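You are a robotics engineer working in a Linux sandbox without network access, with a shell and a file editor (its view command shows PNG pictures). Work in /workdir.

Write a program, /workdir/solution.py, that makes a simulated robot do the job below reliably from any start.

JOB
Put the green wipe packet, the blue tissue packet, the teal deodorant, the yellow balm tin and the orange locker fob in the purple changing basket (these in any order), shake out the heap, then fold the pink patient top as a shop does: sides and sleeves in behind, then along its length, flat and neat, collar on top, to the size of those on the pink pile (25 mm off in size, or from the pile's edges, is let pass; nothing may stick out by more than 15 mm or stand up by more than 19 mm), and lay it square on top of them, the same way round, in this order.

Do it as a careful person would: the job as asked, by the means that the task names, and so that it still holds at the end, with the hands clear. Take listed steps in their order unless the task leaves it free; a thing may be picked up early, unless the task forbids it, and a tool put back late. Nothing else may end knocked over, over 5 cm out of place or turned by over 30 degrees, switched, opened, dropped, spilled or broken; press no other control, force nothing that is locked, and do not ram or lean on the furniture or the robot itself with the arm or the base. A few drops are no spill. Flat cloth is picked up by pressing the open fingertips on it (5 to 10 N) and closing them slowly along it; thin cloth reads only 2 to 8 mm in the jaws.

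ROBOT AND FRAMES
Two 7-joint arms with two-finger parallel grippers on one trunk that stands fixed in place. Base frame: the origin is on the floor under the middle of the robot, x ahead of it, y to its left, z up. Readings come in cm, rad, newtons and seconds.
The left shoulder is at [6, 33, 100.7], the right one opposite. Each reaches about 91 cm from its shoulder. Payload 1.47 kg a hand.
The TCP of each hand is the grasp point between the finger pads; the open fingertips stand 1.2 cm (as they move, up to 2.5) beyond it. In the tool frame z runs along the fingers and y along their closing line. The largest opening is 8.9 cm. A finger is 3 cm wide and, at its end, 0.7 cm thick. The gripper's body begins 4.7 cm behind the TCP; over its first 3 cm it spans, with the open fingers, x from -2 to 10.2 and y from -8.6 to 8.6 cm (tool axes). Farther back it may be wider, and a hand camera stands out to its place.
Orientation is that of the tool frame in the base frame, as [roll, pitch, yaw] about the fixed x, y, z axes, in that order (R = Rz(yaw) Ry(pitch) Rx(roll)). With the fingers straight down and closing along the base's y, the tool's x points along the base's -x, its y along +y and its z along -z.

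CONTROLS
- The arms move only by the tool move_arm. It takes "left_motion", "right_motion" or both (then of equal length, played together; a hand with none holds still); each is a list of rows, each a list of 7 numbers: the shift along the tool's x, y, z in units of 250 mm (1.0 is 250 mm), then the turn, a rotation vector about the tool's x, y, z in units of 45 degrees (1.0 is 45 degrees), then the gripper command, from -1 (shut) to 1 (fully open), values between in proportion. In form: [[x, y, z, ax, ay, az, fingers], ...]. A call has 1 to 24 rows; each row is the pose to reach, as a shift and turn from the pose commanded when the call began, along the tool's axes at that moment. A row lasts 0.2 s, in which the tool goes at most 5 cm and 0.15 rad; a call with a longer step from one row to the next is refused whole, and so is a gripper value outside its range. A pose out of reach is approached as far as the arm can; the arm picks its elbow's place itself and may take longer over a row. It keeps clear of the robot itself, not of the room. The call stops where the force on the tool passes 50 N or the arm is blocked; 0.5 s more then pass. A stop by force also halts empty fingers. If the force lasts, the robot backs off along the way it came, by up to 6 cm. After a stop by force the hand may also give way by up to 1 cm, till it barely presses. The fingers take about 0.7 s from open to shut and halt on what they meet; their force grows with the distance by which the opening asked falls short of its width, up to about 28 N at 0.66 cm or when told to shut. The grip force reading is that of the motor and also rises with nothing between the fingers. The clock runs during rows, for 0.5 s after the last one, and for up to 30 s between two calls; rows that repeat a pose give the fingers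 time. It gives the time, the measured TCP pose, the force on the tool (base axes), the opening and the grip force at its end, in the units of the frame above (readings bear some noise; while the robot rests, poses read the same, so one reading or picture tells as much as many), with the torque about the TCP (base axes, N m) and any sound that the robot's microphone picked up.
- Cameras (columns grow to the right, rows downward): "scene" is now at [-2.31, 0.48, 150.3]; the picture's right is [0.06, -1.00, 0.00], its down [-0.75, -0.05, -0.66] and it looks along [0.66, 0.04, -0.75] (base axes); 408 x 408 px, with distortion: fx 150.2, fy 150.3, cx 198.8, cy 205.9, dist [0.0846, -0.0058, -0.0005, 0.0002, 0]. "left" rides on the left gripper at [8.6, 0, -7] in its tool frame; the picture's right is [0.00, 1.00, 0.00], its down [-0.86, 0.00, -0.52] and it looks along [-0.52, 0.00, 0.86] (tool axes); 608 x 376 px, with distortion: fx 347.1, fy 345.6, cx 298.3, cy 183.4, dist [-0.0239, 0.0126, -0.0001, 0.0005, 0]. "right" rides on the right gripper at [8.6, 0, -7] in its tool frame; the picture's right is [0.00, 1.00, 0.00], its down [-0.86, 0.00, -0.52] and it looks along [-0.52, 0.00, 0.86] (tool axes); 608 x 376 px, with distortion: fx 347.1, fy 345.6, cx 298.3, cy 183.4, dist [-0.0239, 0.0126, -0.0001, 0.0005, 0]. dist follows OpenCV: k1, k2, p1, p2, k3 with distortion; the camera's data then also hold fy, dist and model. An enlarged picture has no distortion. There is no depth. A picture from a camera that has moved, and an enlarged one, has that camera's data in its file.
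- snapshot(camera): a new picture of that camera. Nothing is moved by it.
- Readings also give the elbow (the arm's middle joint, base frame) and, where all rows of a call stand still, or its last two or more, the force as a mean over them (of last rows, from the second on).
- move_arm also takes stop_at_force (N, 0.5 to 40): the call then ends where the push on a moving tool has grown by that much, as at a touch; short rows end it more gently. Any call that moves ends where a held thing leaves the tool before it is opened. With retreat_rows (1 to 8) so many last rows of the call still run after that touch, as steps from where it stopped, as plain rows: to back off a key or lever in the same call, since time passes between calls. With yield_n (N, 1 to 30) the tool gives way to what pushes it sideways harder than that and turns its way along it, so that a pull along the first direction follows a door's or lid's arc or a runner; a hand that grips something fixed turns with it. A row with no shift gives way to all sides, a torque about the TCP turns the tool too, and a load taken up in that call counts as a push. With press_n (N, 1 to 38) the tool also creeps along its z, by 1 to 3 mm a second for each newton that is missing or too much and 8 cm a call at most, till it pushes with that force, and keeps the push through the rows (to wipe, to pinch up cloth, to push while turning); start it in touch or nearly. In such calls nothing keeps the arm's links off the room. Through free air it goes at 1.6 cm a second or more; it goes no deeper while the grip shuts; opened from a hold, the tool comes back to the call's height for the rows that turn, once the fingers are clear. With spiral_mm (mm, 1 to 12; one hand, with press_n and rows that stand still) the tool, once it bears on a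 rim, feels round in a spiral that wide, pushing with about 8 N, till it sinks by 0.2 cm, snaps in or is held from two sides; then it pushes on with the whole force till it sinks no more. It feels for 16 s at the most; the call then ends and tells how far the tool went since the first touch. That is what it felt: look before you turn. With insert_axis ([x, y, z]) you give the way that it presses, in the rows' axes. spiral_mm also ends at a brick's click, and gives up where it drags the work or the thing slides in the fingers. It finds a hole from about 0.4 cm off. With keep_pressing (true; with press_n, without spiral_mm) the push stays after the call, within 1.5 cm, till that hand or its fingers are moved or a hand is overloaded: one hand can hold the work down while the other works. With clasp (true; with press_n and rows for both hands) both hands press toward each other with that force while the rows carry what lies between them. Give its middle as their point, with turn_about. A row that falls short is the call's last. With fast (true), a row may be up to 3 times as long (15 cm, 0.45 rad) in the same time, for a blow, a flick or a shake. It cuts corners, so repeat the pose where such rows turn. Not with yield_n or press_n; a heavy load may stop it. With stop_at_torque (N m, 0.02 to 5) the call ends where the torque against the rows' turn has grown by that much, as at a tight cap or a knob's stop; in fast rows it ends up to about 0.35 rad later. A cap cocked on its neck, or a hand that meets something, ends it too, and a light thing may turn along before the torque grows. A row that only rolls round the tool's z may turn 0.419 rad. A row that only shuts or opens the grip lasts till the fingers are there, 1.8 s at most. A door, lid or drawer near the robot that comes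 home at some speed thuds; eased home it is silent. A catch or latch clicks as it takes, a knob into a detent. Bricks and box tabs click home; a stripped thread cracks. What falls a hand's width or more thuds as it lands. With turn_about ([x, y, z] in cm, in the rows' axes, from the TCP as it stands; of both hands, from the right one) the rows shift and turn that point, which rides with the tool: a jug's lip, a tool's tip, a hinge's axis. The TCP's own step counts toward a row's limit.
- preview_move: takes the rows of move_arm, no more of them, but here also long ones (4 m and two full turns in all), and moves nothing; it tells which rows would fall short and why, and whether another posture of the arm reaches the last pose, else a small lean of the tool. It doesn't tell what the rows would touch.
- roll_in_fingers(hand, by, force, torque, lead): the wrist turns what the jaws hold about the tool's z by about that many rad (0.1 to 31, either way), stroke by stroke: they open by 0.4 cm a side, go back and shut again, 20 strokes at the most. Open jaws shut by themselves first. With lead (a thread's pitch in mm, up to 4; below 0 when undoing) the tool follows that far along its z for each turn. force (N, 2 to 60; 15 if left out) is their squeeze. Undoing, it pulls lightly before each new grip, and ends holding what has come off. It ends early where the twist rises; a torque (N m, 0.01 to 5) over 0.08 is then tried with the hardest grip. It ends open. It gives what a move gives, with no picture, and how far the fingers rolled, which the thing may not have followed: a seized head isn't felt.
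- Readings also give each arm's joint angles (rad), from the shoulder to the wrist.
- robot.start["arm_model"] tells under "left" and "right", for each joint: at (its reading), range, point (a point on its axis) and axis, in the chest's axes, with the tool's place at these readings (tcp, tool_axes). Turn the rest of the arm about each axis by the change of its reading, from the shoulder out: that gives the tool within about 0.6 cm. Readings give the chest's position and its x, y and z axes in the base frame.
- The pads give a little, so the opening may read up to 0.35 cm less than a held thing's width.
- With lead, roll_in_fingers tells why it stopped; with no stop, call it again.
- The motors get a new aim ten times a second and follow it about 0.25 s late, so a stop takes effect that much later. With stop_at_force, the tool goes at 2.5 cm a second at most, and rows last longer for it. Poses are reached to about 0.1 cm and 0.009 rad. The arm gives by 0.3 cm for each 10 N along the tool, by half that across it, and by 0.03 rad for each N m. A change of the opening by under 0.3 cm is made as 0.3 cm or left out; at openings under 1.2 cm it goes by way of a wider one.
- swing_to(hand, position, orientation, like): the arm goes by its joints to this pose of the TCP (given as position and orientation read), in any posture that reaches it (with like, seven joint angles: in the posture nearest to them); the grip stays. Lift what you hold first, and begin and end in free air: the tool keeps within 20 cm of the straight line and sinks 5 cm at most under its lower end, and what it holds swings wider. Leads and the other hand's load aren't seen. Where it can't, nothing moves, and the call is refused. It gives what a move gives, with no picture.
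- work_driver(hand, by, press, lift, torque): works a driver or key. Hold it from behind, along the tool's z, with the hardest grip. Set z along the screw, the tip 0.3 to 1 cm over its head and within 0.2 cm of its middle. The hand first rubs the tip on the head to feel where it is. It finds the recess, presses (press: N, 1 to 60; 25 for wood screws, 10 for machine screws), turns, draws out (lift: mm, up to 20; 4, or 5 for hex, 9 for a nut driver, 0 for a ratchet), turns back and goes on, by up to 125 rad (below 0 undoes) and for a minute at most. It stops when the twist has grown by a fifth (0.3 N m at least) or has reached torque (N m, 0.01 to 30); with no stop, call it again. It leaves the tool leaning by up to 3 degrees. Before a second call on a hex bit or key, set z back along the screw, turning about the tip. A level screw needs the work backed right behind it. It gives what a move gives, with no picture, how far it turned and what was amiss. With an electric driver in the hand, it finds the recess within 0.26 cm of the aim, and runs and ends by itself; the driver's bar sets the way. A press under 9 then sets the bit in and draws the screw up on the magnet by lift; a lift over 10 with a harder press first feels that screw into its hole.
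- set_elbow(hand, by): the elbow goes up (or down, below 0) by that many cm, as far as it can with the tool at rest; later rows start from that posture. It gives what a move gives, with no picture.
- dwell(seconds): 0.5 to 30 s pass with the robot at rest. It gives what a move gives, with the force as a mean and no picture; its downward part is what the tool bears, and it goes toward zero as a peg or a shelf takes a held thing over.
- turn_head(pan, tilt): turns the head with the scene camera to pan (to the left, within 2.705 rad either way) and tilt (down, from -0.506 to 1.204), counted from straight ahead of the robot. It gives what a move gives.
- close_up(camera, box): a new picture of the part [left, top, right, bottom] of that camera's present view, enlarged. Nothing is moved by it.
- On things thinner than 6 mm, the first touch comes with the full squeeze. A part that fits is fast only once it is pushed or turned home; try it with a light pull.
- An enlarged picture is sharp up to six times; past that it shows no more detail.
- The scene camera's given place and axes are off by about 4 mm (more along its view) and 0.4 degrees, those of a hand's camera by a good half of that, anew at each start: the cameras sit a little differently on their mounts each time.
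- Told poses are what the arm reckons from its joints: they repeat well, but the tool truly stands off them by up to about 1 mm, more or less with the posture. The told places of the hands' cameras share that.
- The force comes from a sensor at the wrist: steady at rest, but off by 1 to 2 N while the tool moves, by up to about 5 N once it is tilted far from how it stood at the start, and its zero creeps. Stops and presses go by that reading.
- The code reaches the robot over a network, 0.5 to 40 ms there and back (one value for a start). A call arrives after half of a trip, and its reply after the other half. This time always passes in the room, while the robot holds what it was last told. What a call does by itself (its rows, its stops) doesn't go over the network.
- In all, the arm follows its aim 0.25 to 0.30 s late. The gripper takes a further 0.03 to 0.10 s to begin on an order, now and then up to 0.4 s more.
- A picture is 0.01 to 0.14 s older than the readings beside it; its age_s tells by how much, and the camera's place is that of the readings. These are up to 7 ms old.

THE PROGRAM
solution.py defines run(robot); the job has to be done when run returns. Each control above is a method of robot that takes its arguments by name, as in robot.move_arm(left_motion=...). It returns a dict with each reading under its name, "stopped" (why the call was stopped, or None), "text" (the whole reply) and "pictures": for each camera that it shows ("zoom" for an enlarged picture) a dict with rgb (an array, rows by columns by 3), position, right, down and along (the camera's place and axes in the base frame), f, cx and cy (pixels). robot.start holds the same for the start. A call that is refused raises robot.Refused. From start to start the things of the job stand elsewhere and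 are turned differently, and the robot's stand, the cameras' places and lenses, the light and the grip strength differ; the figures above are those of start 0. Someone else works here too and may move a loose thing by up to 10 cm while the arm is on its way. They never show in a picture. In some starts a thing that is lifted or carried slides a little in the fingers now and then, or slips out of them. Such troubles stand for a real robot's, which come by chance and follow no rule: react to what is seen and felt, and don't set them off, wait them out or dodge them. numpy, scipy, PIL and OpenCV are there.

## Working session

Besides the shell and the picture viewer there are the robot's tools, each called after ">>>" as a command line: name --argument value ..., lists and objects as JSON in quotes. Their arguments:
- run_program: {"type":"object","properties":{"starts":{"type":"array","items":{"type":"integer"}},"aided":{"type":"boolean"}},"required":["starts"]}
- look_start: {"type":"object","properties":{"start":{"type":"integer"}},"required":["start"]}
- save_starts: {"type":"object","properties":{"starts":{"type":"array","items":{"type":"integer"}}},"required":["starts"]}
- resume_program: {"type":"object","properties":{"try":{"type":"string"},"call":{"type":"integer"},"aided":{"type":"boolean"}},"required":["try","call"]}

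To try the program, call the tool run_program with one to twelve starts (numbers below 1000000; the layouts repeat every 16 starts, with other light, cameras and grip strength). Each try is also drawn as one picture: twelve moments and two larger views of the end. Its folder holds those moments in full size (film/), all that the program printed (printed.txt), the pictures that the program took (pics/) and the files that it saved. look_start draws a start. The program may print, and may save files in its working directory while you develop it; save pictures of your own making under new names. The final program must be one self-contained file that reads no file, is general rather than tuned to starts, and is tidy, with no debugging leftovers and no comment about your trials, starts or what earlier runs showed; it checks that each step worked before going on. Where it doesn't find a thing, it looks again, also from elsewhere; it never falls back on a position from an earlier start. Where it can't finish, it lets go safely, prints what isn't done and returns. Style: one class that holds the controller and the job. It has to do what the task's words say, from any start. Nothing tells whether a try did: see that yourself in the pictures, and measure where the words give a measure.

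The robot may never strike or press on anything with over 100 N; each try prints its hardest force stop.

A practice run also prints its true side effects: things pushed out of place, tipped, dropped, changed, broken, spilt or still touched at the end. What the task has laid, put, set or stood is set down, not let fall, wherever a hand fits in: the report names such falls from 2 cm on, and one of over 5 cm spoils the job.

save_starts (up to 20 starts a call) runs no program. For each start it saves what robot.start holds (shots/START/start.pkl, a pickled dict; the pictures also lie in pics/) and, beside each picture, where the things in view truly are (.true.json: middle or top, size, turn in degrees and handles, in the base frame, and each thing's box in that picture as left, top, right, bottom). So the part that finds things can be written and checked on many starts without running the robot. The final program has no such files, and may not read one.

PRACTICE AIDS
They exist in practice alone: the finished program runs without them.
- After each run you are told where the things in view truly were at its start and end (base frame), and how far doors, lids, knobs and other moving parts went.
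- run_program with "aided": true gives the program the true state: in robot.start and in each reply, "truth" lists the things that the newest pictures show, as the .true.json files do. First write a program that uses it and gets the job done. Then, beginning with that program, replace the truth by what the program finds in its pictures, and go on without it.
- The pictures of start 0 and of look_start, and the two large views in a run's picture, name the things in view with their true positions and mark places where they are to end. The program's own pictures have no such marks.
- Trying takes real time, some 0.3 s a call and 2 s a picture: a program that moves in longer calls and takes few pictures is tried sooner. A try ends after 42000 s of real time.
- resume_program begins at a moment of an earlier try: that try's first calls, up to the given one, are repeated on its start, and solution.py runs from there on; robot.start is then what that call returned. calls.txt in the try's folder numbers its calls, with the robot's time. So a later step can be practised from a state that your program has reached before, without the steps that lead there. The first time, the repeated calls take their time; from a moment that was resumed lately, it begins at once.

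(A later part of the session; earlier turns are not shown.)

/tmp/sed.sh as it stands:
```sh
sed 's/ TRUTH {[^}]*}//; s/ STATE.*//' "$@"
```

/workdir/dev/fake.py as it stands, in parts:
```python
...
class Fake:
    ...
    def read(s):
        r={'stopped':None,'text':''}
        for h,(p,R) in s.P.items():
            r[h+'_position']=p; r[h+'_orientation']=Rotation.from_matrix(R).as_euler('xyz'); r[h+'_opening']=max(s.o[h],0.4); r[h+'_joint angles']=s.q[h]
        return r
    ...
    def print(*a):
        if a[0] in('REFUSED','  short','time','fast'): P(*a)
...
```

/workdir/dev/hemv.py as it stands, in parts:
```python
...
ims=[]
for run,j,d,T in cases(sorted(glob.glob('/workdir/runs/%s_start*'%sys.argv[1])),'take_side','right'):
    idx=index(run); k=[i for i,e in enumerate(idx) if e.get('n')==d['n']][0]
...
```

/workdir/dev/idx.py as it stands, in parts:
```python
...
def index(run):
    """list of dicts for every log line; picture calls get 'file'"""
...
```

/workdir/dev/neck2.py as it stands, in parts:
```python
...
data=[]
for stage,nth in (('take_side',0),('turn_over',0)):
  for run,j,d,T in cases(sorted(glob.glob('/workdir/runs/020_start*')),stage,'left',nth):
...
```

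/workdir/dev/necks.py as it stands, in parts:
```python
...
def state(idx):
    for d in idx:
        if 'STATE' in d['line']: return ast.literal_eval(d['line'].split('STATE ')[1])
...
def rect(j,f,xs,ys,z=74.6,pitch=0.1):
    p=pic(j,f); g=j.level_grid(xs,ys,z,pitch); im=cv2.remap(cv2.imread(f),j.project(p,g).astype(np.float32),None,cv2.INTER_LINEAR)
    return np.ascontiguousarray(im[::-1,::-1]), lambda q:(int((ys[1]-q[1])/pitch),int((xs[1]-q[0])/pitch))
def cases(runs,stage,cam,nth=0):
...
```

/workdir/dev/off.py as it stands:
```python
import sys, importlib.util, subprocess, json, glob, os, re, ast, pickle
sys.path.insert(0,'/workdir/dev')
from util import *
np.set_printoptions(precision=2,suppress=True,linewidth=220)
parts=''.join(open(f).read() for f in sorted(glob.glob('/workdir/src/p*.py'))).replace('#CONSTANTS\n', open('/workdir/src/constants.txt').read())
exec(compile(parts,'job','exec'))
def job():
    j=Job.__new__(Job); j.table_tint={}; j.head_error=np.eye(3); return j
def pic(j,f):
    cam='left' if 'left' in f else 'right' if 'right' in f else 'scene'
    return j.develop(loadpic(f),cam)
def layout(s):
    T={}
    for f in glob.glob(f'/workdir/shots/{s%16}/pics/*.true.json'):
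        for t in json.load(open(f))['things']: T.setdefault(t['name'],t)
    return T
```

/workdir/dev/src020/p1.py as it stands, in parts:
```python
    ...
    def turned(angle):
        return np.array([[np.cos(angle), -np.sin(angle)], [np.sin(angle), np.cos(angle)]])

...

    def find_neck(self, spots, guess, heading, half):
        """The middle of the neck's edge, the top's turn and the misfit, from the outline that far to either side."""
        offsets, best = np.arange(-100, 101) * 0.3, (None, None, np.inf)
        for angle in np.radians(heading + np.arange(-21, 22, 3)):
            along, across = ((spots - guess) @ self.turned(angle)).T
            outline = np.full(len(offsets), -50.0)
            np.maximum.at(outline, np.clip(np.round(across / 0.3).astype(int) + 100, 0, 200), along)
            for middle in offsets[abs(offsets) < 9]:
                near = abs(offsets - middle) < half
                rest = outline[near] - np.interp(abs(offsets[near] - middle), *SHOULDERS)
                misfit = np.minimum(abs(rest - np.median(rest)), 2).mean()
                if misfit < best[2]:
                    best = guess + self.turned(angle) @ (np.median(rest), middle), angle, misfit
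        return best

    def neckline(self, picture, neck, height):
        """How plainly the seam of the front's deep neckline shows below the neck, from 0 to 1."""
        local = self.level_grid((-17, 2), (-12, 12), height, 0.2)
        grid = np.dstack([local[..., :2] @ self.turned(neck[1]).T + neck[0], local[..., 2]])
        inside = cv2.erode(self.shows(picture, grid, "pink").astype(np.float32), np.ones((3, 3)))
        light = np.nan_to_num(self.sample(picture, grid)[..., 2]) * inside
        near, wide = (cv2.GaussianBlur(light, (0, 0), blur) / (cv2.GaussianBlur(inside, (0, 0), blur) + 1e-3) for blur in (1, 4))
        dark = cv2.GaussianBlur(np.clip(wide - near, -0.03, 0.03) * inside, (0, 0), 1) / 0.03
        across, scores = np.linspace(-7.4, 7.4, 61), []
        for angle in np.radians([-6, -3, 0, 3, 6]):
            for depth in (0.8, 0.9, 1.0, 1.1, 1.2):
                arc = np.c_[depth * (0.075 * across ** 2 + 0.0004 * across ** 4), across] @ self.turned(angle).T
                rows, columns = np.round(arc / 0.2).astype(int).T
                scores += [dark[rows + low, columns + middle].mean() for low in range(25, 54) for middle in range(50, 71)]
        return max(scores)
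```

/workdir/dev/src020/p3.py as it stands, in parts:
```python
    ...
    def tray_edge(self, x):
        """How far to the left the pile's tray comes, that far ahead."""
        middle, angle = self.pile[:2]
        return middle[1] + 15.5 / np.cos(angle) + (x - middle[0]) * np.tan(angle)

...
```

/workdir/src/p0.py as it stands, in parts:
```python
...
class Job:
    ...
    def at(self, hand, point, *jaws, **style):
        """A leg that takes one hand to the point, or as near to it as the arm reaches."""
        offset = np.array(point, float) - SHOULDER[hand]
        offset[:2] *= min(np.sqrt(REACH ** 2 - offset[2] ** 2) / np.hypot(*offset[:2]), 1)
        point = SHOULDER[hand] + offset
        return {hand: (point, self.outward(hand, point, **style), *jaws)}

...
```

View /tmp/m.png

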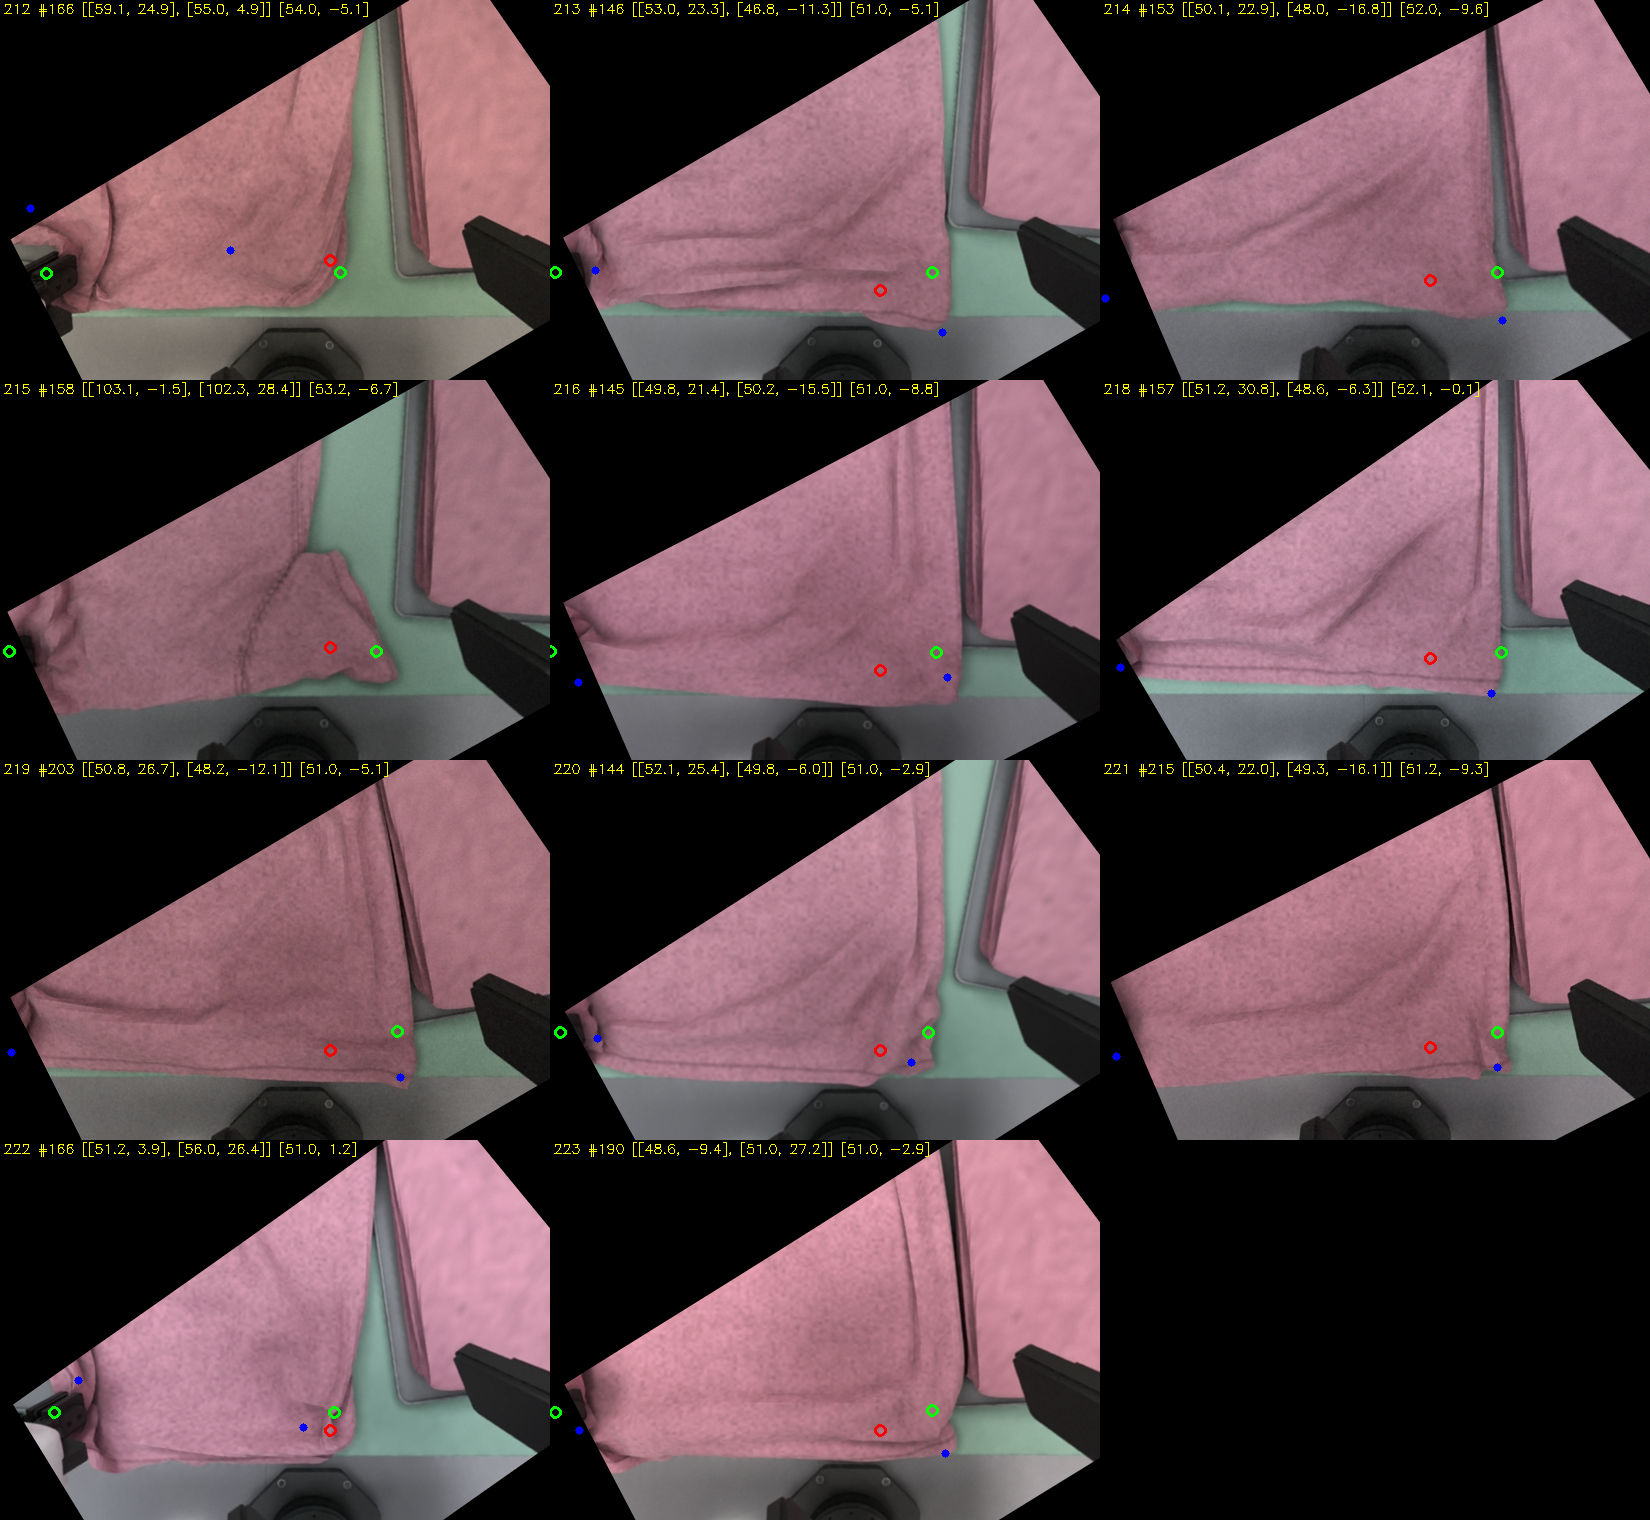

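```bash
cd /workdir/dev; cat > gaps.py <<'EOF'
exec(open('/workdir/dev/off.py').read())
for s in range(16):
    T=layout(s)
    if s==0: print({k:{a:b for a,b in v.items() if a in('centre','size','turn','yaw','top')} for k,v in T.items()})
    b=[v for k,v in T.items() if 'basket' in k][0]; t=[v for k,v in T.items() if 'linen' in k or 'tray' in k]
    p=[v for k,v in T.items() if 'folded' in k][0]
    ang=lambda v:np.radians([x for k,x in v.items() if 'turn' in k or 'yaw' in k][0])
    print(s,'basket',b['centre'][:2],b['size'][:2],round(np.degrees(ang(b))),'pile',p['centre'][:2],round(np.degrees(ang(p))),[(v['name'],v['centre'][:2],v['size'][:2]) for v in t], 'dy',round(b['centre'][1]-p['centre'][1],1))
EOF
python3 gaps.py
```

```text
{'green wipe packet': {'centre': [56.7, 31.9, 75.4], 'size': [7.0, 4.2, 2.0], 'yaw': -4.0}, 'cubicle basket': {'top': [66.6, 53.0, 74.4], 'size': [19.4, 14.4], 'yaw': -111.0}, 'blue tissue packet': {'centre': [56.2, 24.5, 75.5], 'size': [7.0, 4.5, 2.2], 'yaw': -4.0}, 'teal deodorant': {'centre': [55.7, 17.5, 77.5], 'size': [3.0, 3.0, 6.2], 'yaw': -94.0}, 'yellow balm tin': {'centre': [55.3, 11.1, 75.5], 'size': [3.6, 3.6, 2.2], 'yaw': -94.0}, 'orange locker fob': {'centre': [54.8, 4.7, 75.2], 'size': [3.0, 4.6, 1.6], 'yaw': -94.0}, 'pink patient top': {'centre': [80.2, 14.3, 78.4]}, 'toiletries tray': {'centre': [55.8, 18.5, 74.4], 'size': [36.0, 9.2, 0.8], 'yaw': -94.0}}Traceback (most recent call last):
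  File "/workdir/dev/gaps.py", line 6, in <module>
    p=[v for k,v in T.items() if 'folded' in k][0]
      ~~~~~~~~~~~~~~~~~~~~~~~~~~~~~~~~~~~~~~~~~^^^
IndexError: list index out of range
```

```bash
cd /workdir/dev; cat > gaps.py <<'EOF'
exec(open('/workdir/dev/necks.py').read().split("if __name__")[0])
seen={}
for run in sorted(glob.glob('/workdir/runs/0[12]*_start*')):
    try: S=state(index(run))
    except Exception: continue
    if S: seen[int(run.split('start')[1])%16]=S
for s,S in sorted(seen.items()):
    j=job(); j.pile=(np.array(S['pile'][0]),S['pile'][1]); b=np.array(S['basket'][0]); a=S['basket'][1]
    c=b+np.array([(x,y) for x in(-7.5,7.5) for y in(-10,10)])@Job.turned(a).T
    k=c[np.argsort(c[:,1])[:2]]
    print(s,'pile',j.pile[0].round(1),round(np.degrees(j.pile[1])),'edge',[round(float(j.tray_edge(x)),1) for x in (52,70,90)],'basket corners',k.round(1).tolist(),'gap',round(min(q[1]-j.tray_edge(q[0]) for q in k),1))
EOF
python3 gaps.py
```

```text
0 pile [ 74.2 -31.5] -2 edge [-15.3, -15.9, -16.5] basket corners [[70.0, 41.2], [56.0, 46.4]] gap 57.1
1 pile [ 72.3 -18.6] 9 edge [-6.0, -3.2, -0.1] basket corners [[57.8, 52.4], [72.7, 53.9]] gap 56.7
2 pile [ 70.5 -25.2] 2 edge [-10.3, -9.7, -9.1] basket corners [[68.1, 47.0], [53.2, 48.6]] gap 56.8
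3 pile [ 71.1 -23.5] -3 edge [-7.1, -7.9, -8.9] basket corners [[65.3, 44.9], [50.3, 44.9]] gap 52.0
4 pile [ 72.3 -25.7] 6 edge [-12.1, -10.3, -8.4] basket corners [[73.9, 43.9], [59.0, 44.6]] gap 53.9
5 pile [ 75.2 -28.6] -4 edge [-11.5, -12.7, -14.0] basket corners [[75.7, 39.6], [60.9, 42.2]] gap 52.7
6 pile [ 72.2 -30. ] 6 edge [-16.6, -14.7, -12.5] basket corners [[67.7, 43.4], [52.7, 43.4]] gap 58.3
7 pile [ 74.8 -29.6] -3 edge [-13.1, -13.9, -14.8] basket corners [[74.7, 41.8], [59.8, 42.7]] gap 55.9
8 pile [ 72.2 -31.1] -1 edge [-15.4, -15.6, -15.8] basket corners [[66.5, 38.3], [51.5, 38.3]] gap 53.6
9 pile [ 72.3 -30.4] -4 edge [-13.6, -14.7, -15.9] basket corners [[63.1, 40.9], [76.1, 48.4]] gap 55.2
10 pile [ 74.4 -21.9] 2 edge [-7.0, -6.5, -5.9] basket corners [[73.7, 50.6], [58.9, 53.1]] gap 57.0
11 pile [ 75.1 -23.7] 11 edge [-12.5, -8.9, -4.8] basket corners [[66.8, 48.3], [51.8, 49.8]] gap 57.9
12 pile [ 74.  -28.7] -11 edge [-8.8, -12.2, -15.9] basket corners [[68.4, 39.7], [54.7, 45.7]] gap 51.5
13 pile [ 74.6 -29.5] 6 edge [-16.3, -14.4, -12.2] basket corners [[67.7, 41.7], [53.0, 44.3]] gap 56.3
14 pile [ 74.6 -18.3] 9 edge [-6.2, -3.3, -0.1] basket corners [[70.3, 51.1], [55.3, 52.4]] gap 54.3
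15 pile [ 73.2 -24. ] 4 edge [-9.8, -8.6, -7.3] basket corners [[59.3, 47.6], [74.1, 50.2]] gap 56.9
```

```bash
cd /workdir/dev; cat >> gaps.py <<'EOF'
for s,S in sorted(seen.items()):
    j=job(); j.pile=(np.array(S['pile'][0]),S['pile'][1]); t=layout(s)['toiletries tray']; a=np.radians(t['yaw'])
    c=np.array(t['centre'][:2])+np.array([(x,y) for x in(-18,18) for y in(-4.6,4.6)])@Job.turned(a).T
    k=c[np.argsort(c[:,1])[:2]]; k=k[np.argsort(k[:,0])]
    print(s,t['size'],t['yaw'],k.round(1).tolist(),'gap',round(k[0,1]-j.tray_edge(54),1), 'to pile centre',round(k[0,1]-j.pile[0][1],1), 'to basket',round(S['basket'][0][1]-k[0,1],1))
EOF
python3 gaps.py | tail -16
```

```text
0 [36.0, 9.2, 0.8] -94.0 [[50.0, 0.9], [59.1, 0.2]] gap 16.2 to pile centre 32.4 to basket 52.3
1 [36.0, 9.2, 0.8] -90.0 [[50.4, 11.1], [59.6, 11.1]] gap 16.8 to pile centre 29.7 to basket 52.0
2 [36.0, 9.2, 0.8] -88.0 [[52.3, 7.1], [61.5, 7.4]] gap 17.3 to pile centre 32.3 to basket 50.7
3 [36.0, 9.2, 0.8] -89.0 [[52.8, 6.5], [62.0, 6.7]] gap 13.7 to pile centre 30.0 to basket 48.4
4 [36.0, 9.2, 0.8] -99.0 [[50.6, 6.3], [59.7, 4.9]] gap 18.2 to pile centre 32.0 to basket 47.9
5 [36.0, 9.2, 0.8] -89.0 [[51.1, 1.2], [60.3, 1.4]] gap 12.8 to pile centre 29.8 to basket 49.6
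6 [36.0, 9.2, 0.8] -99.0 [[49.9, 2.6], [59.0, 1.2]] gap 19.0 to pile centre 32.7 to basket 50.8
7 [36.0, 9.2, 0.8] -97.0 [[50.8, 1.8], [60.0, 0.7]] gap 15.0 to pile centre 31.4 to basket 50.5
8 [36.0, 9.2, 0.8] -92.0 [[51.5, 0.5], [60.7, 0.2]] gap 15.9 to pile centre 31.6 to basket 47.8
9 [36.0, 9.2, 0.8] -94.0 [[49.7, 2.6], [58.8, 1.9]] gap 16.3 to pile centre 32.9 to basket 50.7
10 [36.0, 9.2, 0.8] -90.0 [[53.9, 12.6], [63.1, 12.6]] gap 19.5 to pile centre 34.5 to basket 49.2
11 [36.0, 9.2, 0.8] -90.0 [[50.2, 5.6], [59.4, 5.6]] gap 17.7 to pile centre 29.3 to basket 53.4
12 [36.0, 9.2, 0.8] -90.0 [[52.6, 0.6], [61.8, 0.6]] gap 9.8 to pile centre 29.3 to basket 51.2
13 [36.0, 9.2, 0.8] -96.0 [[50.2, 0.6], [59.4, -0.4]] gap 16.7 to pile centre 30.1 to basket 52.3
14 [36.0, 9.2, 0.8] -93.0 [[51.7, 10.4], [60.9, 9.9]] gap 16.2 to pile centre 28.6 to basket 51.3
15 [36.0, 9.2, 0.8] -91.0 [[51.1, 6.5], [60.3, 6.3]] gap 16.2 to pile centre 30.4 to basket 52.2
```

```bash
cd /workdir/dev; cat > /tmp/q.py <<'EOF'
import sys; sys.path.insert(0,'/workdir/dev')
from idx import *
for run in sorted(glob.glob('/workdir/runs/020_start*')):
    idx=index(run); on=False
    for d in idx:
        if d['line'].startswith('=='): on='lay_out' in d['line']
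        if on and 'truth' in d and 'l' in d and d['l'][2]<90: print(run[-3:],d['n'],d['l'],d['r'],'neck',d['truth']['neck'],d['truth']['own_corners'][2:], d['truth'].get('top_z'))
EOF
python3 /tmp/q.py; grep -A12 '== lay_out' /workdir/runs/020_start213/log.txt | sh /tmp/sed.sh /dev/stdin | cut -c1-260
```

```text
212 161 [62.8 28.2 85.6] [62.9 -0.8 86. ] neck [112.5, 4.1, 75.0] [[96.0, -1.5, 74.7], [110.2, 23.4, 75.0]] 85.9
212 162 [52.6 23.2 81.5] [52.7 -6.1 81.6] neck [104.3, 3.1, 75.0] [[88.3, -3.6, 74.8], [101.1, 22.9, 75.4]] 81.3
213 141 [62.7 31.9 85.4] [62.8 -5.8 85.6] neck [112.2, 16.8, 74.2] [[99.3, -5.3, 74.1], [97.4, 41.9, 74.1]] 85.4
213 142 [52.7 27.4 81.5] [ 52.8 -10.3  81.5] neck [109.5, 15.3, 74.2] [[95.8, -9.3, 74.2], [91.2, 43.0, 74.1]] 81.8
214 148 [62.8 29.6 85.5] [ 63.  -11.2  85.7] neck [112.4, 13.5, 74.2] [[103.4, -11.2, 74.1], [95.1, 36.7, 74.2]] 86.2
214 149 [52.7 24.6 81.3] [ 52.8 -16.4  81.5] neck [108.1, 13.0, 74.2] [[98.1, -14.6, 74.1], [86.7, 34.5, 74.1]] 81.8
215 153 [62.8 29.9 85.2] [62.7 -6.8 85.2] neck [63.2, 27.4, 80.7] [[69.5, 32.3, 76.0], [59.9, -8.1, 85.0]] 86.0
215 154 [52.9 25.4 81.5] [ 52.9 -11.3  81.6] neck [54.2, 22.6, 77.0] [[64.6, 29.8, 76.2], [50.1, -12.7, 80.7]] 82.7
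216 140 [62.9 28.8 85.5] [62.8 -9.8 85.4] neck [104.4, 10.4, 74.2] [[98.0, -15.4, 74.1], [106.0, 33.6, 74.3]] 85.8
216 141 [52.9 24.2 81.7] [ 52.8 -14.4  81.4] neck [103.9, 8.8, 74.2] [[94.0, -17.1, 74.1], [94.7, 40.3, 74.3]] 81.8
218 152 [62.8 38.9 85.5] [62.9 -2.5 85.6] neck [105.6, 15.8, 74.2] [[104.6, -6.9, 74.2], [107.4, 43.7, 74.1]] 85.5
218 153 [52.7 34.2 81.4] [52.8 -7.3 81.4] neck [105.9, 15.0, 74.2] [[102.4, -8.3, 74.8], [97.0, 47.2, 74.1]] 81.2
219 198 [62.8 34.6 85.8] [62.9 -6.3 85.7] neck [102.2, 15.1, 75.1] [[100.4, -11.2, 74.4], [97.4, 38.5, 74.1]] 86.2
219 199 [52.8 29.1 81.7] [ 52.9 -11.9  81.5] neck [101.7, 13.2, 75.9] [[100.3, -11.6, 74.4], [94.4, 36.8, 74.1]] 81.7
220 139 [62.8 33.  85.8] [62.7 -3.6 85.6] neck [100.8, 9.4, 74.2] [[98.4, -6.2, 74.1], [101.0, 40.7, 74.9]] 85.8
220 140 [52.7 29.1 81.5] [52.7 -7.7 81.3] neck [100.9, 8.7, 74.8] [[97.2, -6.6, 74.5], [97.8, 41.6, 75.1]] 81.8
221 140 [62.7 29.8 85.7] [ 62.7 -10.8  85.3] neck [94.6, 21.4, 74.3] [[102.8, -7.5, 74.1], [104.0, 33.6, 74.1]] 85.9
221 141 [52.7 24.7 81.5] [ 52.6 -15.9  81.4] neck [90.7, 16.7, 74.3] [[99.6, -8.9, 74.1], [95.1, 35.1, 74.1]] 81.5
221 144 [62.5 29.8 85.3] [ 62.6 -10.7  85.2] neck [94.4, 20.4, 74.3] [[100.3, -5.3, 74.1], [103.6, 38.0, 74.1]] 85.6
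221 145 [52.6 24.6 81.4] [ 52.6 -15.8  81.4] neck [91.4, 16.5, 74.2] [[98.1, -7.4, 74.1], [94.6, 38.4, 74.1]] 81.5
221 148 [62.6 29.8 85.3] [ 62.6 -10.7  85.1] neck [95.3, 20.0, 74.2] [[101.4, -5.9, 74.1], [104.5, 33.8, 74.1]] 85.6
221 149 [52.7 24.7 81.5] [ 52.6 -15.9  81.4] neck [92.2, 15.9, 74.3] [[99.7, -9.1, 74.1], [95.8, 36.5, 74.1]] 81.5
221 210 [62.8 29.8 85.5] [ 62.9 -11.   85.5] neck [105.9, 13.7, 75.1] [[106.9, -10.6, 74.2], [104.6, 35.7, 76.2]] 86.9
221 211 [52.7 24.7 81.5] [ 52.8 -16.1  81.5] neck [106.5, 13.2, 74.9] [[103.7, -15.4, 75.1], [97.0, 35.2, 75.6]] 82.5
222 161 [62.8 33.9 85.7] [62.8  6.1 85.7] neck [114.8, 9.2, 74.2] [[106.7, 38.7, 74.1], [98.9, 1.9, 74.1]] 86.7
222 162 [52.8 28.8 81.5] [52.7  0.8 81.6] neck [108.4, 8.9, 74.4] [[98.2, 38.1, 74.1], [93.2, 2.3, 74.1]] 82.2
223 185 [62.7 34.6 85.6] [63.  -3.2 85.8] neck [111.1, 11.2, 74.3] [[100.9, 36.5, 74.1], [106.4, -3.5, 75.8]] 86.7
223 186 [52.7 29.6 81.6] [53.  -8.1 81.7] neck [110.0, 10.9, 74.7] [[93.8, 38.7, 74.1], [99.5, -7.9, 75.1]] 82.6
== lay_out after call 139 t 238.4
#140 7429s move_arm t 239.6 late 0.1 | l [ 62.   31.8 138.4] F [ 0.1 -1.  -0.4] o 0.75 j [-0.1 -0.2  0.1  1.7  0.   0.7 -0. ] | r [ 62.   -5.5 138.3] F [-0.1  0.6 -0.1] o 0.31 j [ 0.3 -0.   0.1  1.4 -0.   0.7  0. ] 
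#141 7523s move_arm t 243.0 late 0.3 | l [62.7 31.9 85.4] F [-0.3 -1.6  0. ] o 0.81 j [-0.1  0.3  0.1  2.  -0.   0.6  0. ] | r [62.8 -5.8 85.6] F [-1.   2.   1.2] o 0.31 j [ 0.4  0.5  0.1  1.7 -0.1  0.7  0.1] 
#142 7568s move_arm t 244.4 late 0.1 | l [52.7 27.4 81.5] F [ 0.5 -2.   0.2] o 0.75 j [ 0.   0.1  0.1  2.5 -0.1  0.1  0.1] | r [ 52.8 -10.3  81.5] F [0.2 2.2 0.3] o 0.31 j [ 0.4  0.3  0.1  2.4 -0.1  0.2  0.1] 
#143 7570s close_up
laid out 109.9999999999998 2547.2000000000003 [np.float64(34.28), np.float64(41.56), np.float64(42.44), np.float64(47.68), np.float64(56.800000000000004), np.float64(53.36), np.float64(31.0)]
== take_side after call 143 t 244.4
#144 7612s move_arm t 246.0 late 0.3 | l [52.8 23.5 79.4] F [0.  0.2 0.3] o 0.75 j [ 0.2  0.2 -0.   2.5 -0.3  0.1  0.3] | r [ 50.7 -11.3  90. ] F [0.1 0.  0.1] o 4.0 j [ 0.3 -0.   0.1  2.4 -0.   0.4  0. ] 
#145 7638s move_arm t 247.0 late 0.1 | r [53.6 -4.6 95.3] F [0.  0.  0.2] o 8.89 j [ 0.4  0.   0.2  2.2 -0.   0.4  0. ] 
#146 7640s snapshot
#147 7696s move_arm t 249.0 late 0.1 | r [50.8 -5.2 76.5] F [ 0.  -0.2  0.9] o 6.01 j [ 0.5  0.5  0.1  2.  -0.1  0.7  0.6] 
#148 8043s move_arm t 257.2 late 5.9 | r [51.  -5.1 76.8] F [-0.3 -0.3  8.4] o 0.68 j [ 0.4  0.5  0.1  2.  -0.1  0.7  0.6] 
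#149 8102s move_arm t 258.5 late 0.6 | r [50.8 -5.2 77.8] F [0.  0.2 0.4] o 0.36 j [ 0.4  0.5  0.1  2.  -0.1  0.7  0.6] 
```

```bash
cd /workdir; for r in runs/020_start213 runs/024_start213 runs/025_start213 runs/020_start214 runs/020_start216 runs/020_start218 runs/020_start219; do echo $r; grep -E '^(lacks|strip|neck|turn over|stretch)' $r/log.txt | tail -12| sed 's/np.float64//g' | cut -c1-200; done; cat dev/all.py dev/top.py
```

```text
runs/020_start213
stretch 54.4 0.8
stretch 57.2 1.8
stretch 35.8 0.2
stretch 38.6 2.8
neck (array([86.3, 18.3]), (0.10471975511965978), (0.3811654095143231)) front 0.8847603 hem [47.8 -5.1]
stretch 57.9 0.2
stretch 59.5 0.3
stretch 61.1 1.4
lacks [(3.0500000000000043), (3.5500000000000043)]
lacks [(0.2772642798376168), (1.845399167824361)]
lacks [(0.16463750733414173), (1.8519331242333479)]
strip -8.324826122109688 [56.  55.4 55.2 54.5 54.2] [82.4 83.2 83.2 83.3 83.2] (array([70.2, 27.1]), (1.5184364492350666), (0.47293605545920825)) 0.8649206
runs/024_start213
lacks [(3.0500000000000043), (3.5500000000000043)]
lacks [(0.2772647914645958), (1.3454025218234662)]
lacks [(0.4146389397165038), (1.6019476305653129)]
strip -6.324826122109687 [55.8 55.2 55.  54.6 54.4] [83.  84.2 84.  84.2 83.8]
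runs/025_start213
lacks [(3.0500000000000043), (3.5500000000000043)]
lacks [(0.2772647914645958), (1.3454025218234662)]
lacks [(0.4146389397165038), (1.6019476305653129)]
strip -6.324826122109687 [55.8 55.2 55.  54.6 54.2] [83.  84.2 84.  84.2 83.8]
runs/020_start214
stretch 62.8 1.4
stretch 38.2 0.2
stretch 41.0 2.2
neck (array([82.8,  2.9]), (-0.15707963267948966), (0.39254404786999164)) front 0.17115477 hem [49.  -9.6]
stretch 51.7 0.7
stretch 53.3 2.0
turn over [61.5 33.3] (array([59.2, 32.5]), (1.6755160819145565), (0.2769028779626828)) [ 73.1 -22. ]
stretch 50.0 0.0
stretch 51.6 0.4
stretch 53.2 1.3
lacks [(0.05000000000000426), (-0.6999999999999957)]
strip -9.641470057047616 [48.6 48.4 46.4 46.6 47.2] [76.6 76.6 76.4 76.2 76. ] (array([64.6, 26.1]), (1.6231562043547265), (0.40740333553341973)) 0.09349334
runs/020_start216
stretch 61.0 -0.1
stretch 62.6 0.1
stretch 64.2 0.8
turn over [63.6 42.7] (array([63.2, 36.7]), (1.361356816555577), (0.4082439812098368)) [ 72.9 -23.5]
stretch 52.4 0.3
stretch 54.0 0.3
stretch 55.6 0.6
stretch 57.2 1.3
lacks [(4.050000000000004), (4.300000000000004)]
lacks [(0.027483506077878417), (0.8746140953994441)]
lacks [(0.15920357868960622), (0.8740585210772949)]
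strip -9.810125045956422 [56.  55.8 55.4 55.2 54.8] [82.8 83.  83.2 83.8 83.4] (array([68.8, 25.9]), (1.5184364492350666), (0.30910364774201166)) 0.20798776
runs/020_start218
stretch 58.8 0.0
stretch 60.4 0.0
stretch 62.0 0.4
stretch 63.6 0.3
turn over [61.5 51.5] (array([60.8, 46.9]), (1.413716694115407), (0.3757501064693335)) [ 73.1 -14.1]
stretch 54.0 0.2
stretch 55.6 0.4
stretch 57.2 1.3
lacks [(3.3000000000000043), (4.050000000000004)]
lacks [(0.7726847927581488), (1.0376003080812595)]
lacks [(-0.011519060614496368), (0.37869519688644715)]
strip 0.48614700943786887 [55.4 55.4 54.8 55.  54.6] [83.8 83.  83.  83.6 84.1] (array([71.1, 35.9]), (1.4660765716752369), (0.3169945505543642)) 0.21820655
runs/020_start219
stretch 60.6 -0.1
stretch 62.2 0.6
stretch 63.8 1.3
turn over [61.5 50.7] (array([63.8, 47.8]), (1.413716694115407), (0.31478409310684685)) [ 73.1 -15.8]
stretch 54.7 0.1
stretch 56.3 0.4
stretch 57.9 0.8
stretch 59.5 1.4
lacks [(4.300000000000004), (4.800000000000004)]
lacks [(1.5405660094532507), (0.6825993953046847)]
lacks [(1.5500000000000043), (0.5775000000000077)]
strip -2.072136196495559 [56.2 56.  56.4 56.6 56.4] [83.  82.6 82.2 83.6 84.2] (array([69.7, 33.8]), (1.5707963267948966), (0.34839442203366017)) 0.17442398
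import sys; sys.path.insert(0,'/workdir/dev')
from idx import *
run=glob.glob(f'/workdir/runs/{sys.argv[1]}*')[0]; a,b=(int(v) for v in sys.argv[4:6]) if len(sys.argv)>4 else (0,9999)
items=[(d['file'],'#%d'%d['n']) for d in index(run) if 'file' in d and a<=d['n']<=b]
montage(items,'/tmp/m.png',int(sys.argv[2]),int(sys.argv[3])); print(len(items))
# usage: top.py RUN... : last right-hand pictures rectified in the pile's frame
import sys; ARGS=sys.argv[1:]; __name__='x'
exec(open('/workdir/dev/necks.py').read())
ims=[]
for a in ARGS:
  for RUN in sorted(glob.glob(f'/workdir/runs/{a}*')):
    idx=index(RUN); S=state(idx); j=job(); j.table_tint={'right':0,'left':0,'scene':0}
    if not S: continue
    c,ang=np.array(S['pile'][0]),S['pile'][1]
    for d in idx:
        if 'file' in d and '_right' in d['file'] and d['n']>12 and 'truth' in d and abs(d['truth']['neck'][1]-c[1])<12 and d['truth']['neck'][0]>c[0]+5 and d['truth']['neck'][2]>76:
            p=pic(j,d['file']); g=j.level_grid((-25,25),(-21,21),79.2,0.1); g=np.dstack([g[...,:2]@j.turned(ang).T+c,g[...,2]])
            im=np.ascontiguousarray(cv2.remap(cv2.imread(d['file']),j.project(p,g).astype(np.float32),None,cv2.INTER_LINEAR)[::-1,::-1])
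            px=lambda q:(int((21-q[1])*10),int((25-q[0])*10))
            for m,col in((0,(0,255,0)),(2.5,(0,255,255))): cv2.rectangle(im,px((18.3+m,14+m)),px((-18.3-m,-14-m)),col,1)
            T=d['truth']; loc=lambda q:(np.array(q[:2])-c)@j.turned(ang)
            for q in T['own_corners'][:2]: cv2.circle(im,px(loc(q)),3,(255,0,0),-1)
            for q in T['own_corners'][2:]: cv2.circle(im,px(loc(q)),3,(255,255,0),-1)
            for q in T['corners']: cv2.circle(im,px(loc(q)),3,(0,0,255),-1)
            cv2.putText(im,f"{os.path.basename(RUN)} #{d['n']} top {T['top_z']}",(3,13),0,0.5,(0,0,0),1); ims.append(im)
            print(os.path.basename(RUN),d['n'],'top',T['top_z'],'corners',[loc(q).round(1).tolist()+[q[2]] for q in T['corners']],'neck',loc(T['neck']))
n=min(4,len(ims))
while len(ims)%n: ims.append(ims[0]*0)
cv2.imwrite('/tmp/t.png',np.vstack([np.hstack(ims[i:i+n]) for i in range(0,len(ims),n)]))
```

```bash
cd /workdir/dev; cat > turnv.py <<'EOF'
exec(open('/workdir/dev/necks.py').read().split("if __name__")[0])
ims=[]
runs=sorted(glob.glob('/workdir/runs/%s_start*'%sys.argv[1]))
for (run,j,d,T),(_,_,d2,T2) in zip(cases(runs,'turn_over','right'),cases(runs,'turn_over','left')):
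    idx=index(run); k=[i for i,e in enumerate(idx) if e.get('n')==d['n']][0]
    pin=[e['line'] for e in idx[k:] if e['line'].startswith('pinch')]
    if not pin: continue
    q=ast.literal_eval(pin[0][6:]); c=q['right'][0]
    ys=(c[1]-12,c[1]+78); xs=(44,104)
    a,px=rect(j,d['file'],xs,ys,78.3,0.15); b,_=rect(j,d2['file'],xs,ys,74.5,0.15)
    im=np.where((b.sum(2,keepdims=True)>0)&(np.arange(a.shape[1])[None,:,None]<a.shape[1]*0.6),b,a).copy()
    for p in T['own_corners']+[T['neck']]: cv2.circle(im,px(p),4,(255,0,0),-1)
    for h in q: cv2.circle(im,px(q[h][0]),5,(0,0,255),2)
    cv2.putText(im,f"{run[-3:]} #{d['n']} {np.array(T['own_corners'][:2])[:,:2].tolist()} {c[:2]}",(3,13),0,0.45,(0,255,255),1); ims.append(im[:400,:600])
while len(ims)%3: ims.append(ims[0]*0)
cv2.imwrite('/tmp/m.png',np.vstack([np.hstack(ims[i:i+3]) for i in range(0,len(ims),3)]))
EOF
python3 turnv.py 020
```

```text
(no output)
```

View /tmp/m.png

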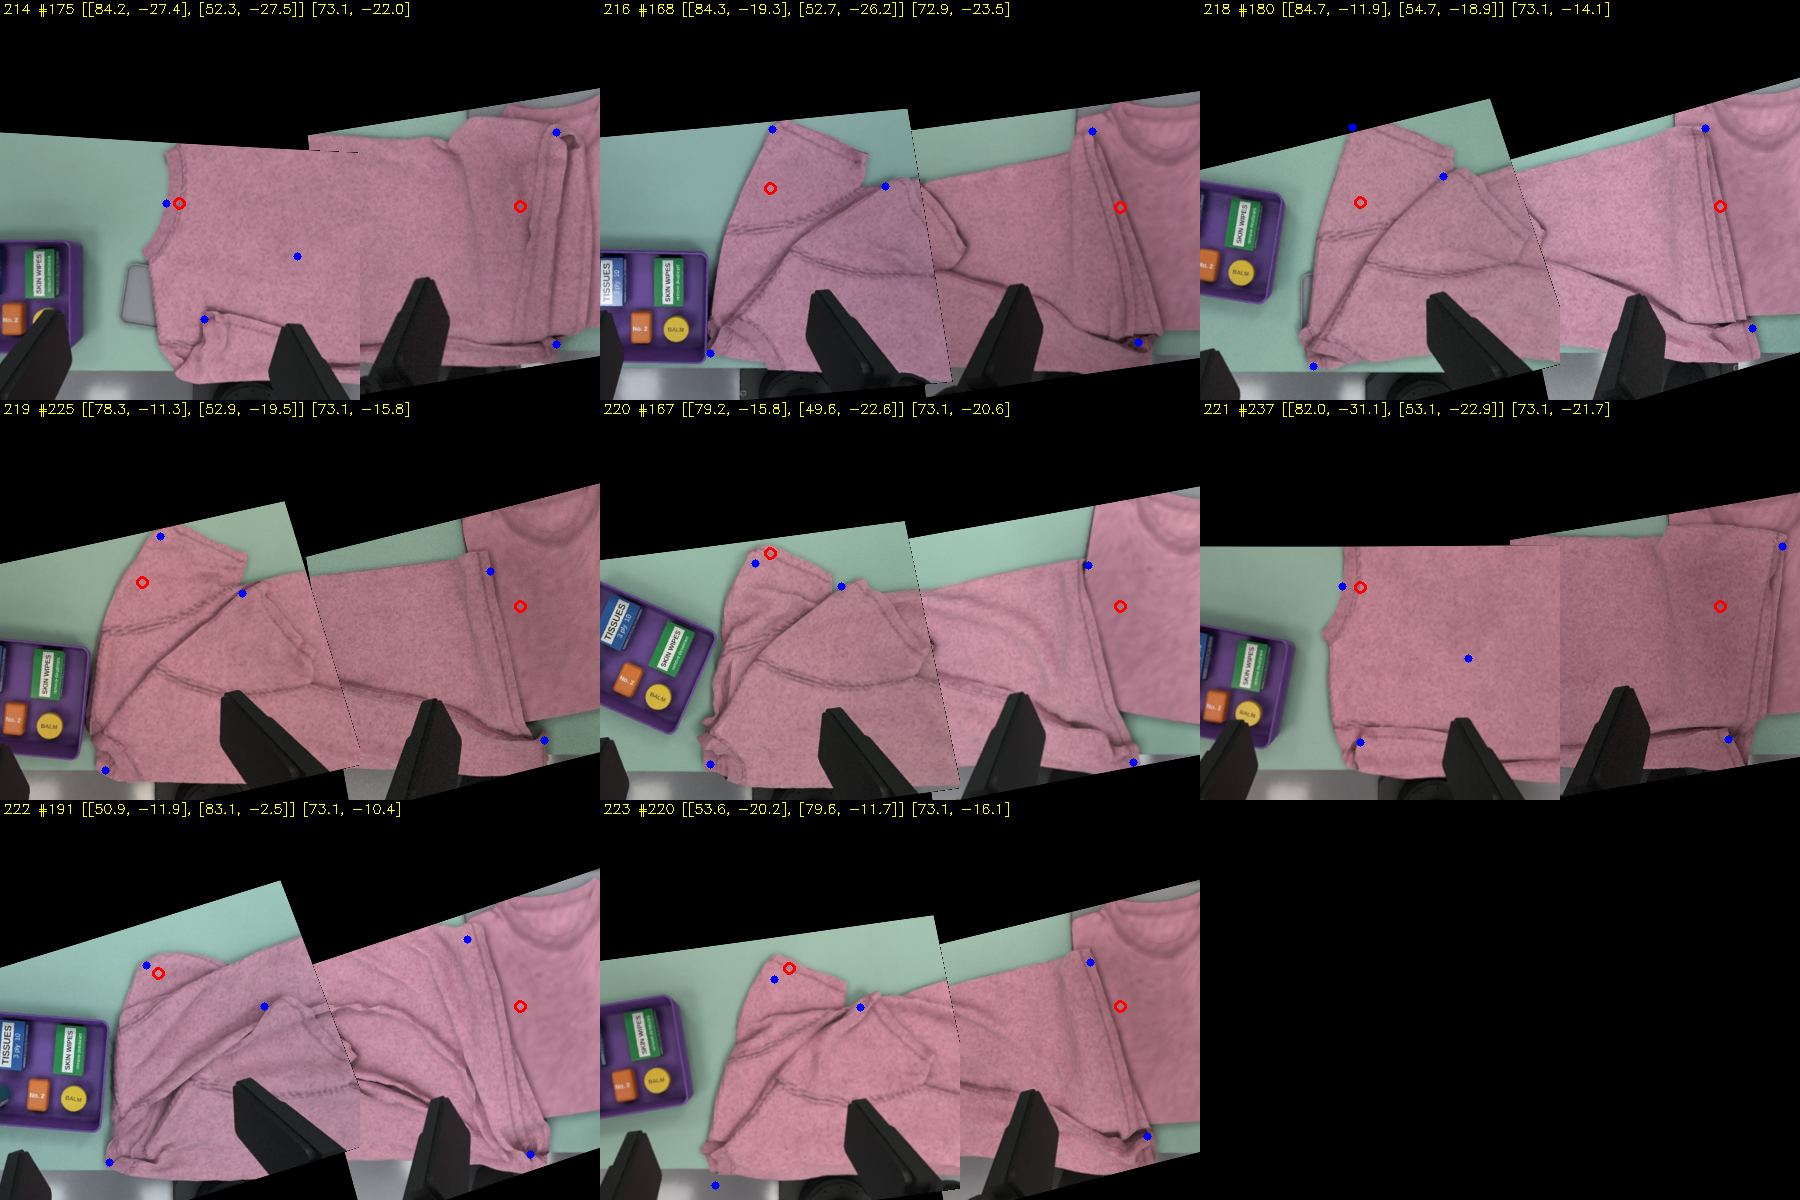

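```bash
cd /workdir; python3 - <<'EOF'
import re
p='src/constants.txt'; s=open(p).read()
s=re.sub(r'SHOULDERS = .*\n','COLLAR = (0, 4, 6.3, 7.6, 9.2, 12), (0, 0.35, 1.0, 1.8, 0.35, -0.8)  # its outline, outward from the middle\n',s)
open(p,'w').write(s)
p='src/p1.py'; s=open(p).read()
a=s.index('    def find_neck'); b=s.index('    def neckline')
s=s[:a]+'''    def find_neck(self, spots, guess, heading):
        """The middle of the neck's edge, the top's turn and the misfit, from the outline of the collar."""
        offsets, best = np.arange(-100, 101) * 0.3, (None, None, np.inf)
        for angle in np.radians(heading + np.arange(-24, 25, 2)):
            along, across = ((spots - guess) @ self.turned(angle)).T
            outline = np.full(len(offsets), -50.0)
            np.maximum.at(outline, np.clip(np.round(across / 0.3).astype(int) + 100, 0, 200), along)
            for middle in offsets[abs(offsets) < 13]:
                near = abs(offsets - middle) < 11
                for size in (1.0, 0.92, 0.84):
                    rest = outline[near] - np.interp(abs(offsets[near] - middle) / size, *COLLAR)
                    misfit = np.minimum(abs(rest - np.median(rest)), 1.5).mean() / size
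                    if misfit < best[2]:
                        best = guess + self.turned(angle) @ (np.median(rest), middle), angle, misfit
        return best

'''+s[b:]
s=s.replace("        return max(scores)\n","        return max(scores)\n\n")
open(p,'w').write(s)
EOF
cd dev; cat > neck3.py <<'EOF'
exec(open('/workdir/dev/off.py').read())
import time
for name,stage,n,spots,f,T,tint,pile in pickle.load(open('/tmp/necks.pkl','rb')):
    j=job(); j.table_tint=tint; j.pile=pile; p=pic(j,f)
    for off in ((-5,4),(-5,-7)):
        t=time.time(); g=n[:2]+(off if stage=='take_side' else off[::-1])
        k=j.find_neck(spots,g,0 if stage=='take_side' else 90); t=time.time()-t
        print(name,stage,'err',(k[0]-n[:2]).round(1),'ang',round(np.degrees(k[1])),'misfit',round(k[2],2),'front',round(float(j.neckline(p,k,74.5)),2),round(t,2),end=' | ')
    print()
EOF
python3 neck3.py
```

```text
212 take_side err [ 0. 13.] ang 14 misfit 0.49 front 0.18 0.23 | 212 take_side err [-46.8 -37.8] ang 22 misfit 0.48 front 0.0 0.24 | 
213 take_side err [-0.3  0.1] ang 4 misfit 0.08 front 0.88 0.26 | 213 take_side err [-0.2 -0.1] ang 4 misfit 0.07 front 0.88 0.24 | 
214 take_side err [-0.2 -0. ] ang 10 misfit 0.07 front 0.87 0.26 | 214 take_side err [-0.2 -0.1] ang 10 misfit 0.07 front 0.87 0.27 | 
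216 take_side err [-0.3  0.2] ang -6 misfit 0.11 front 0.86 0.25 | 216 take_side err [-0.3  0. ] ang -6 misfit 0.11 front 0.85 0.27 | 
218 take_side err [-0.4  0.2] ang -6 misfit 0.12 front 0.26 0.26 | 218 take_side err [-0.4  0.2] ang -8 misfit 0.12 front 0.26 0.26 | 
219 take_side err [-0.1  0.4] ang 0 misfit 0.1 front 0.77 0.25 | 219 take_side err [-0.1  0.2] ang 0 misfit 0.11 front 0.77 0.26 | 
220 take_side err [0.3 0. ] ang -4 misfit 0.48 front 0.23 0.27 | 220 take_side err [0.3 0.1] ang -4 misfit 0.49 front 0.23 0.27 | 
221 take_side err [-0.1 -0. ] ang 10 misfit 0.17 front 0.87 0.25 | 221 take_side err [-0.1 -0. ] ang 10 misfit 0.17 front 0.87 0.27 | 
222 take_side err [ 1.4 13.4] ang 6 misfit 0.48 front 0.23 0.27 | 222 take_side err [-3.1 -3.9] ang -24 misfit 0.47 front 0.12 0.25 | 
223 take_side err [-0.4  0.1] ang -4 misfit 0.1 front 0.16 0.25 | 223 take_side err [-0.4 -0.1] ang -4 misfit 0.11 front 0.16 0.25 | 
214 turn_over err [-0.3 -0.1] ang 76 misfit 0.19 front 0.25 0.25 | 214 turn_over err [-0.2 -0.1] ang 76 misfit 0.19 front 0.26 0.24 | 
216 turn_over err [10.4 -1.4] ang 80 misfit 0.48 front 0.38 0.23 | 216 turn_over err [-33.8 -48.2] ang 66 misfit 0.42 front 0.0 0.23 | 
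218 turn_over err [11.4 -0.3] ang 84 misfit 0.3 front 0.14 0.23 | 218 turn_over err [-33.8 -48.2] ang 66 misfit 0.42 front 0.0 0.24 | 
219 turn_over err [-14.1 -53.6] ang 84 misfit 0.59 front 0.0 0.22 | 219 turn_over err [-34.3 -47.9] ang 66 misfit 0.42 front 0.0 0.22 | 
220 turn_over err [10.9 -1. ] ang 82 misfit 0.41 front 0.14 0.23 | 220 turn_over err [-34.9 -47.7] ang 66 misfit 0.42 front 0.0 0.22 | 
221 turn_over err [-1.3 -0. ] ang 76 misfit 0.4 front 0.26 0.25 | 221 turn_over err [-13.5   1.3] ang 92 misfit 0.37 front 0.24 0.26 | 
222 turn_over err [ 8.6 -1. ] ang 88 misfit 0.37 front 0.33 0.22 | 222 turn_over err [-34.3 -47.9] ang 66 misfit 0.42 front 0.0 0.24 | 
223 turn_over err [-17.4 -52.3] ang 80 misfit 0.48 front 0.0 0.23 | 223 turn_over err [-32.1 -48.9] ang 66 misfit 0.42 front 0.0 0.23 | 
```

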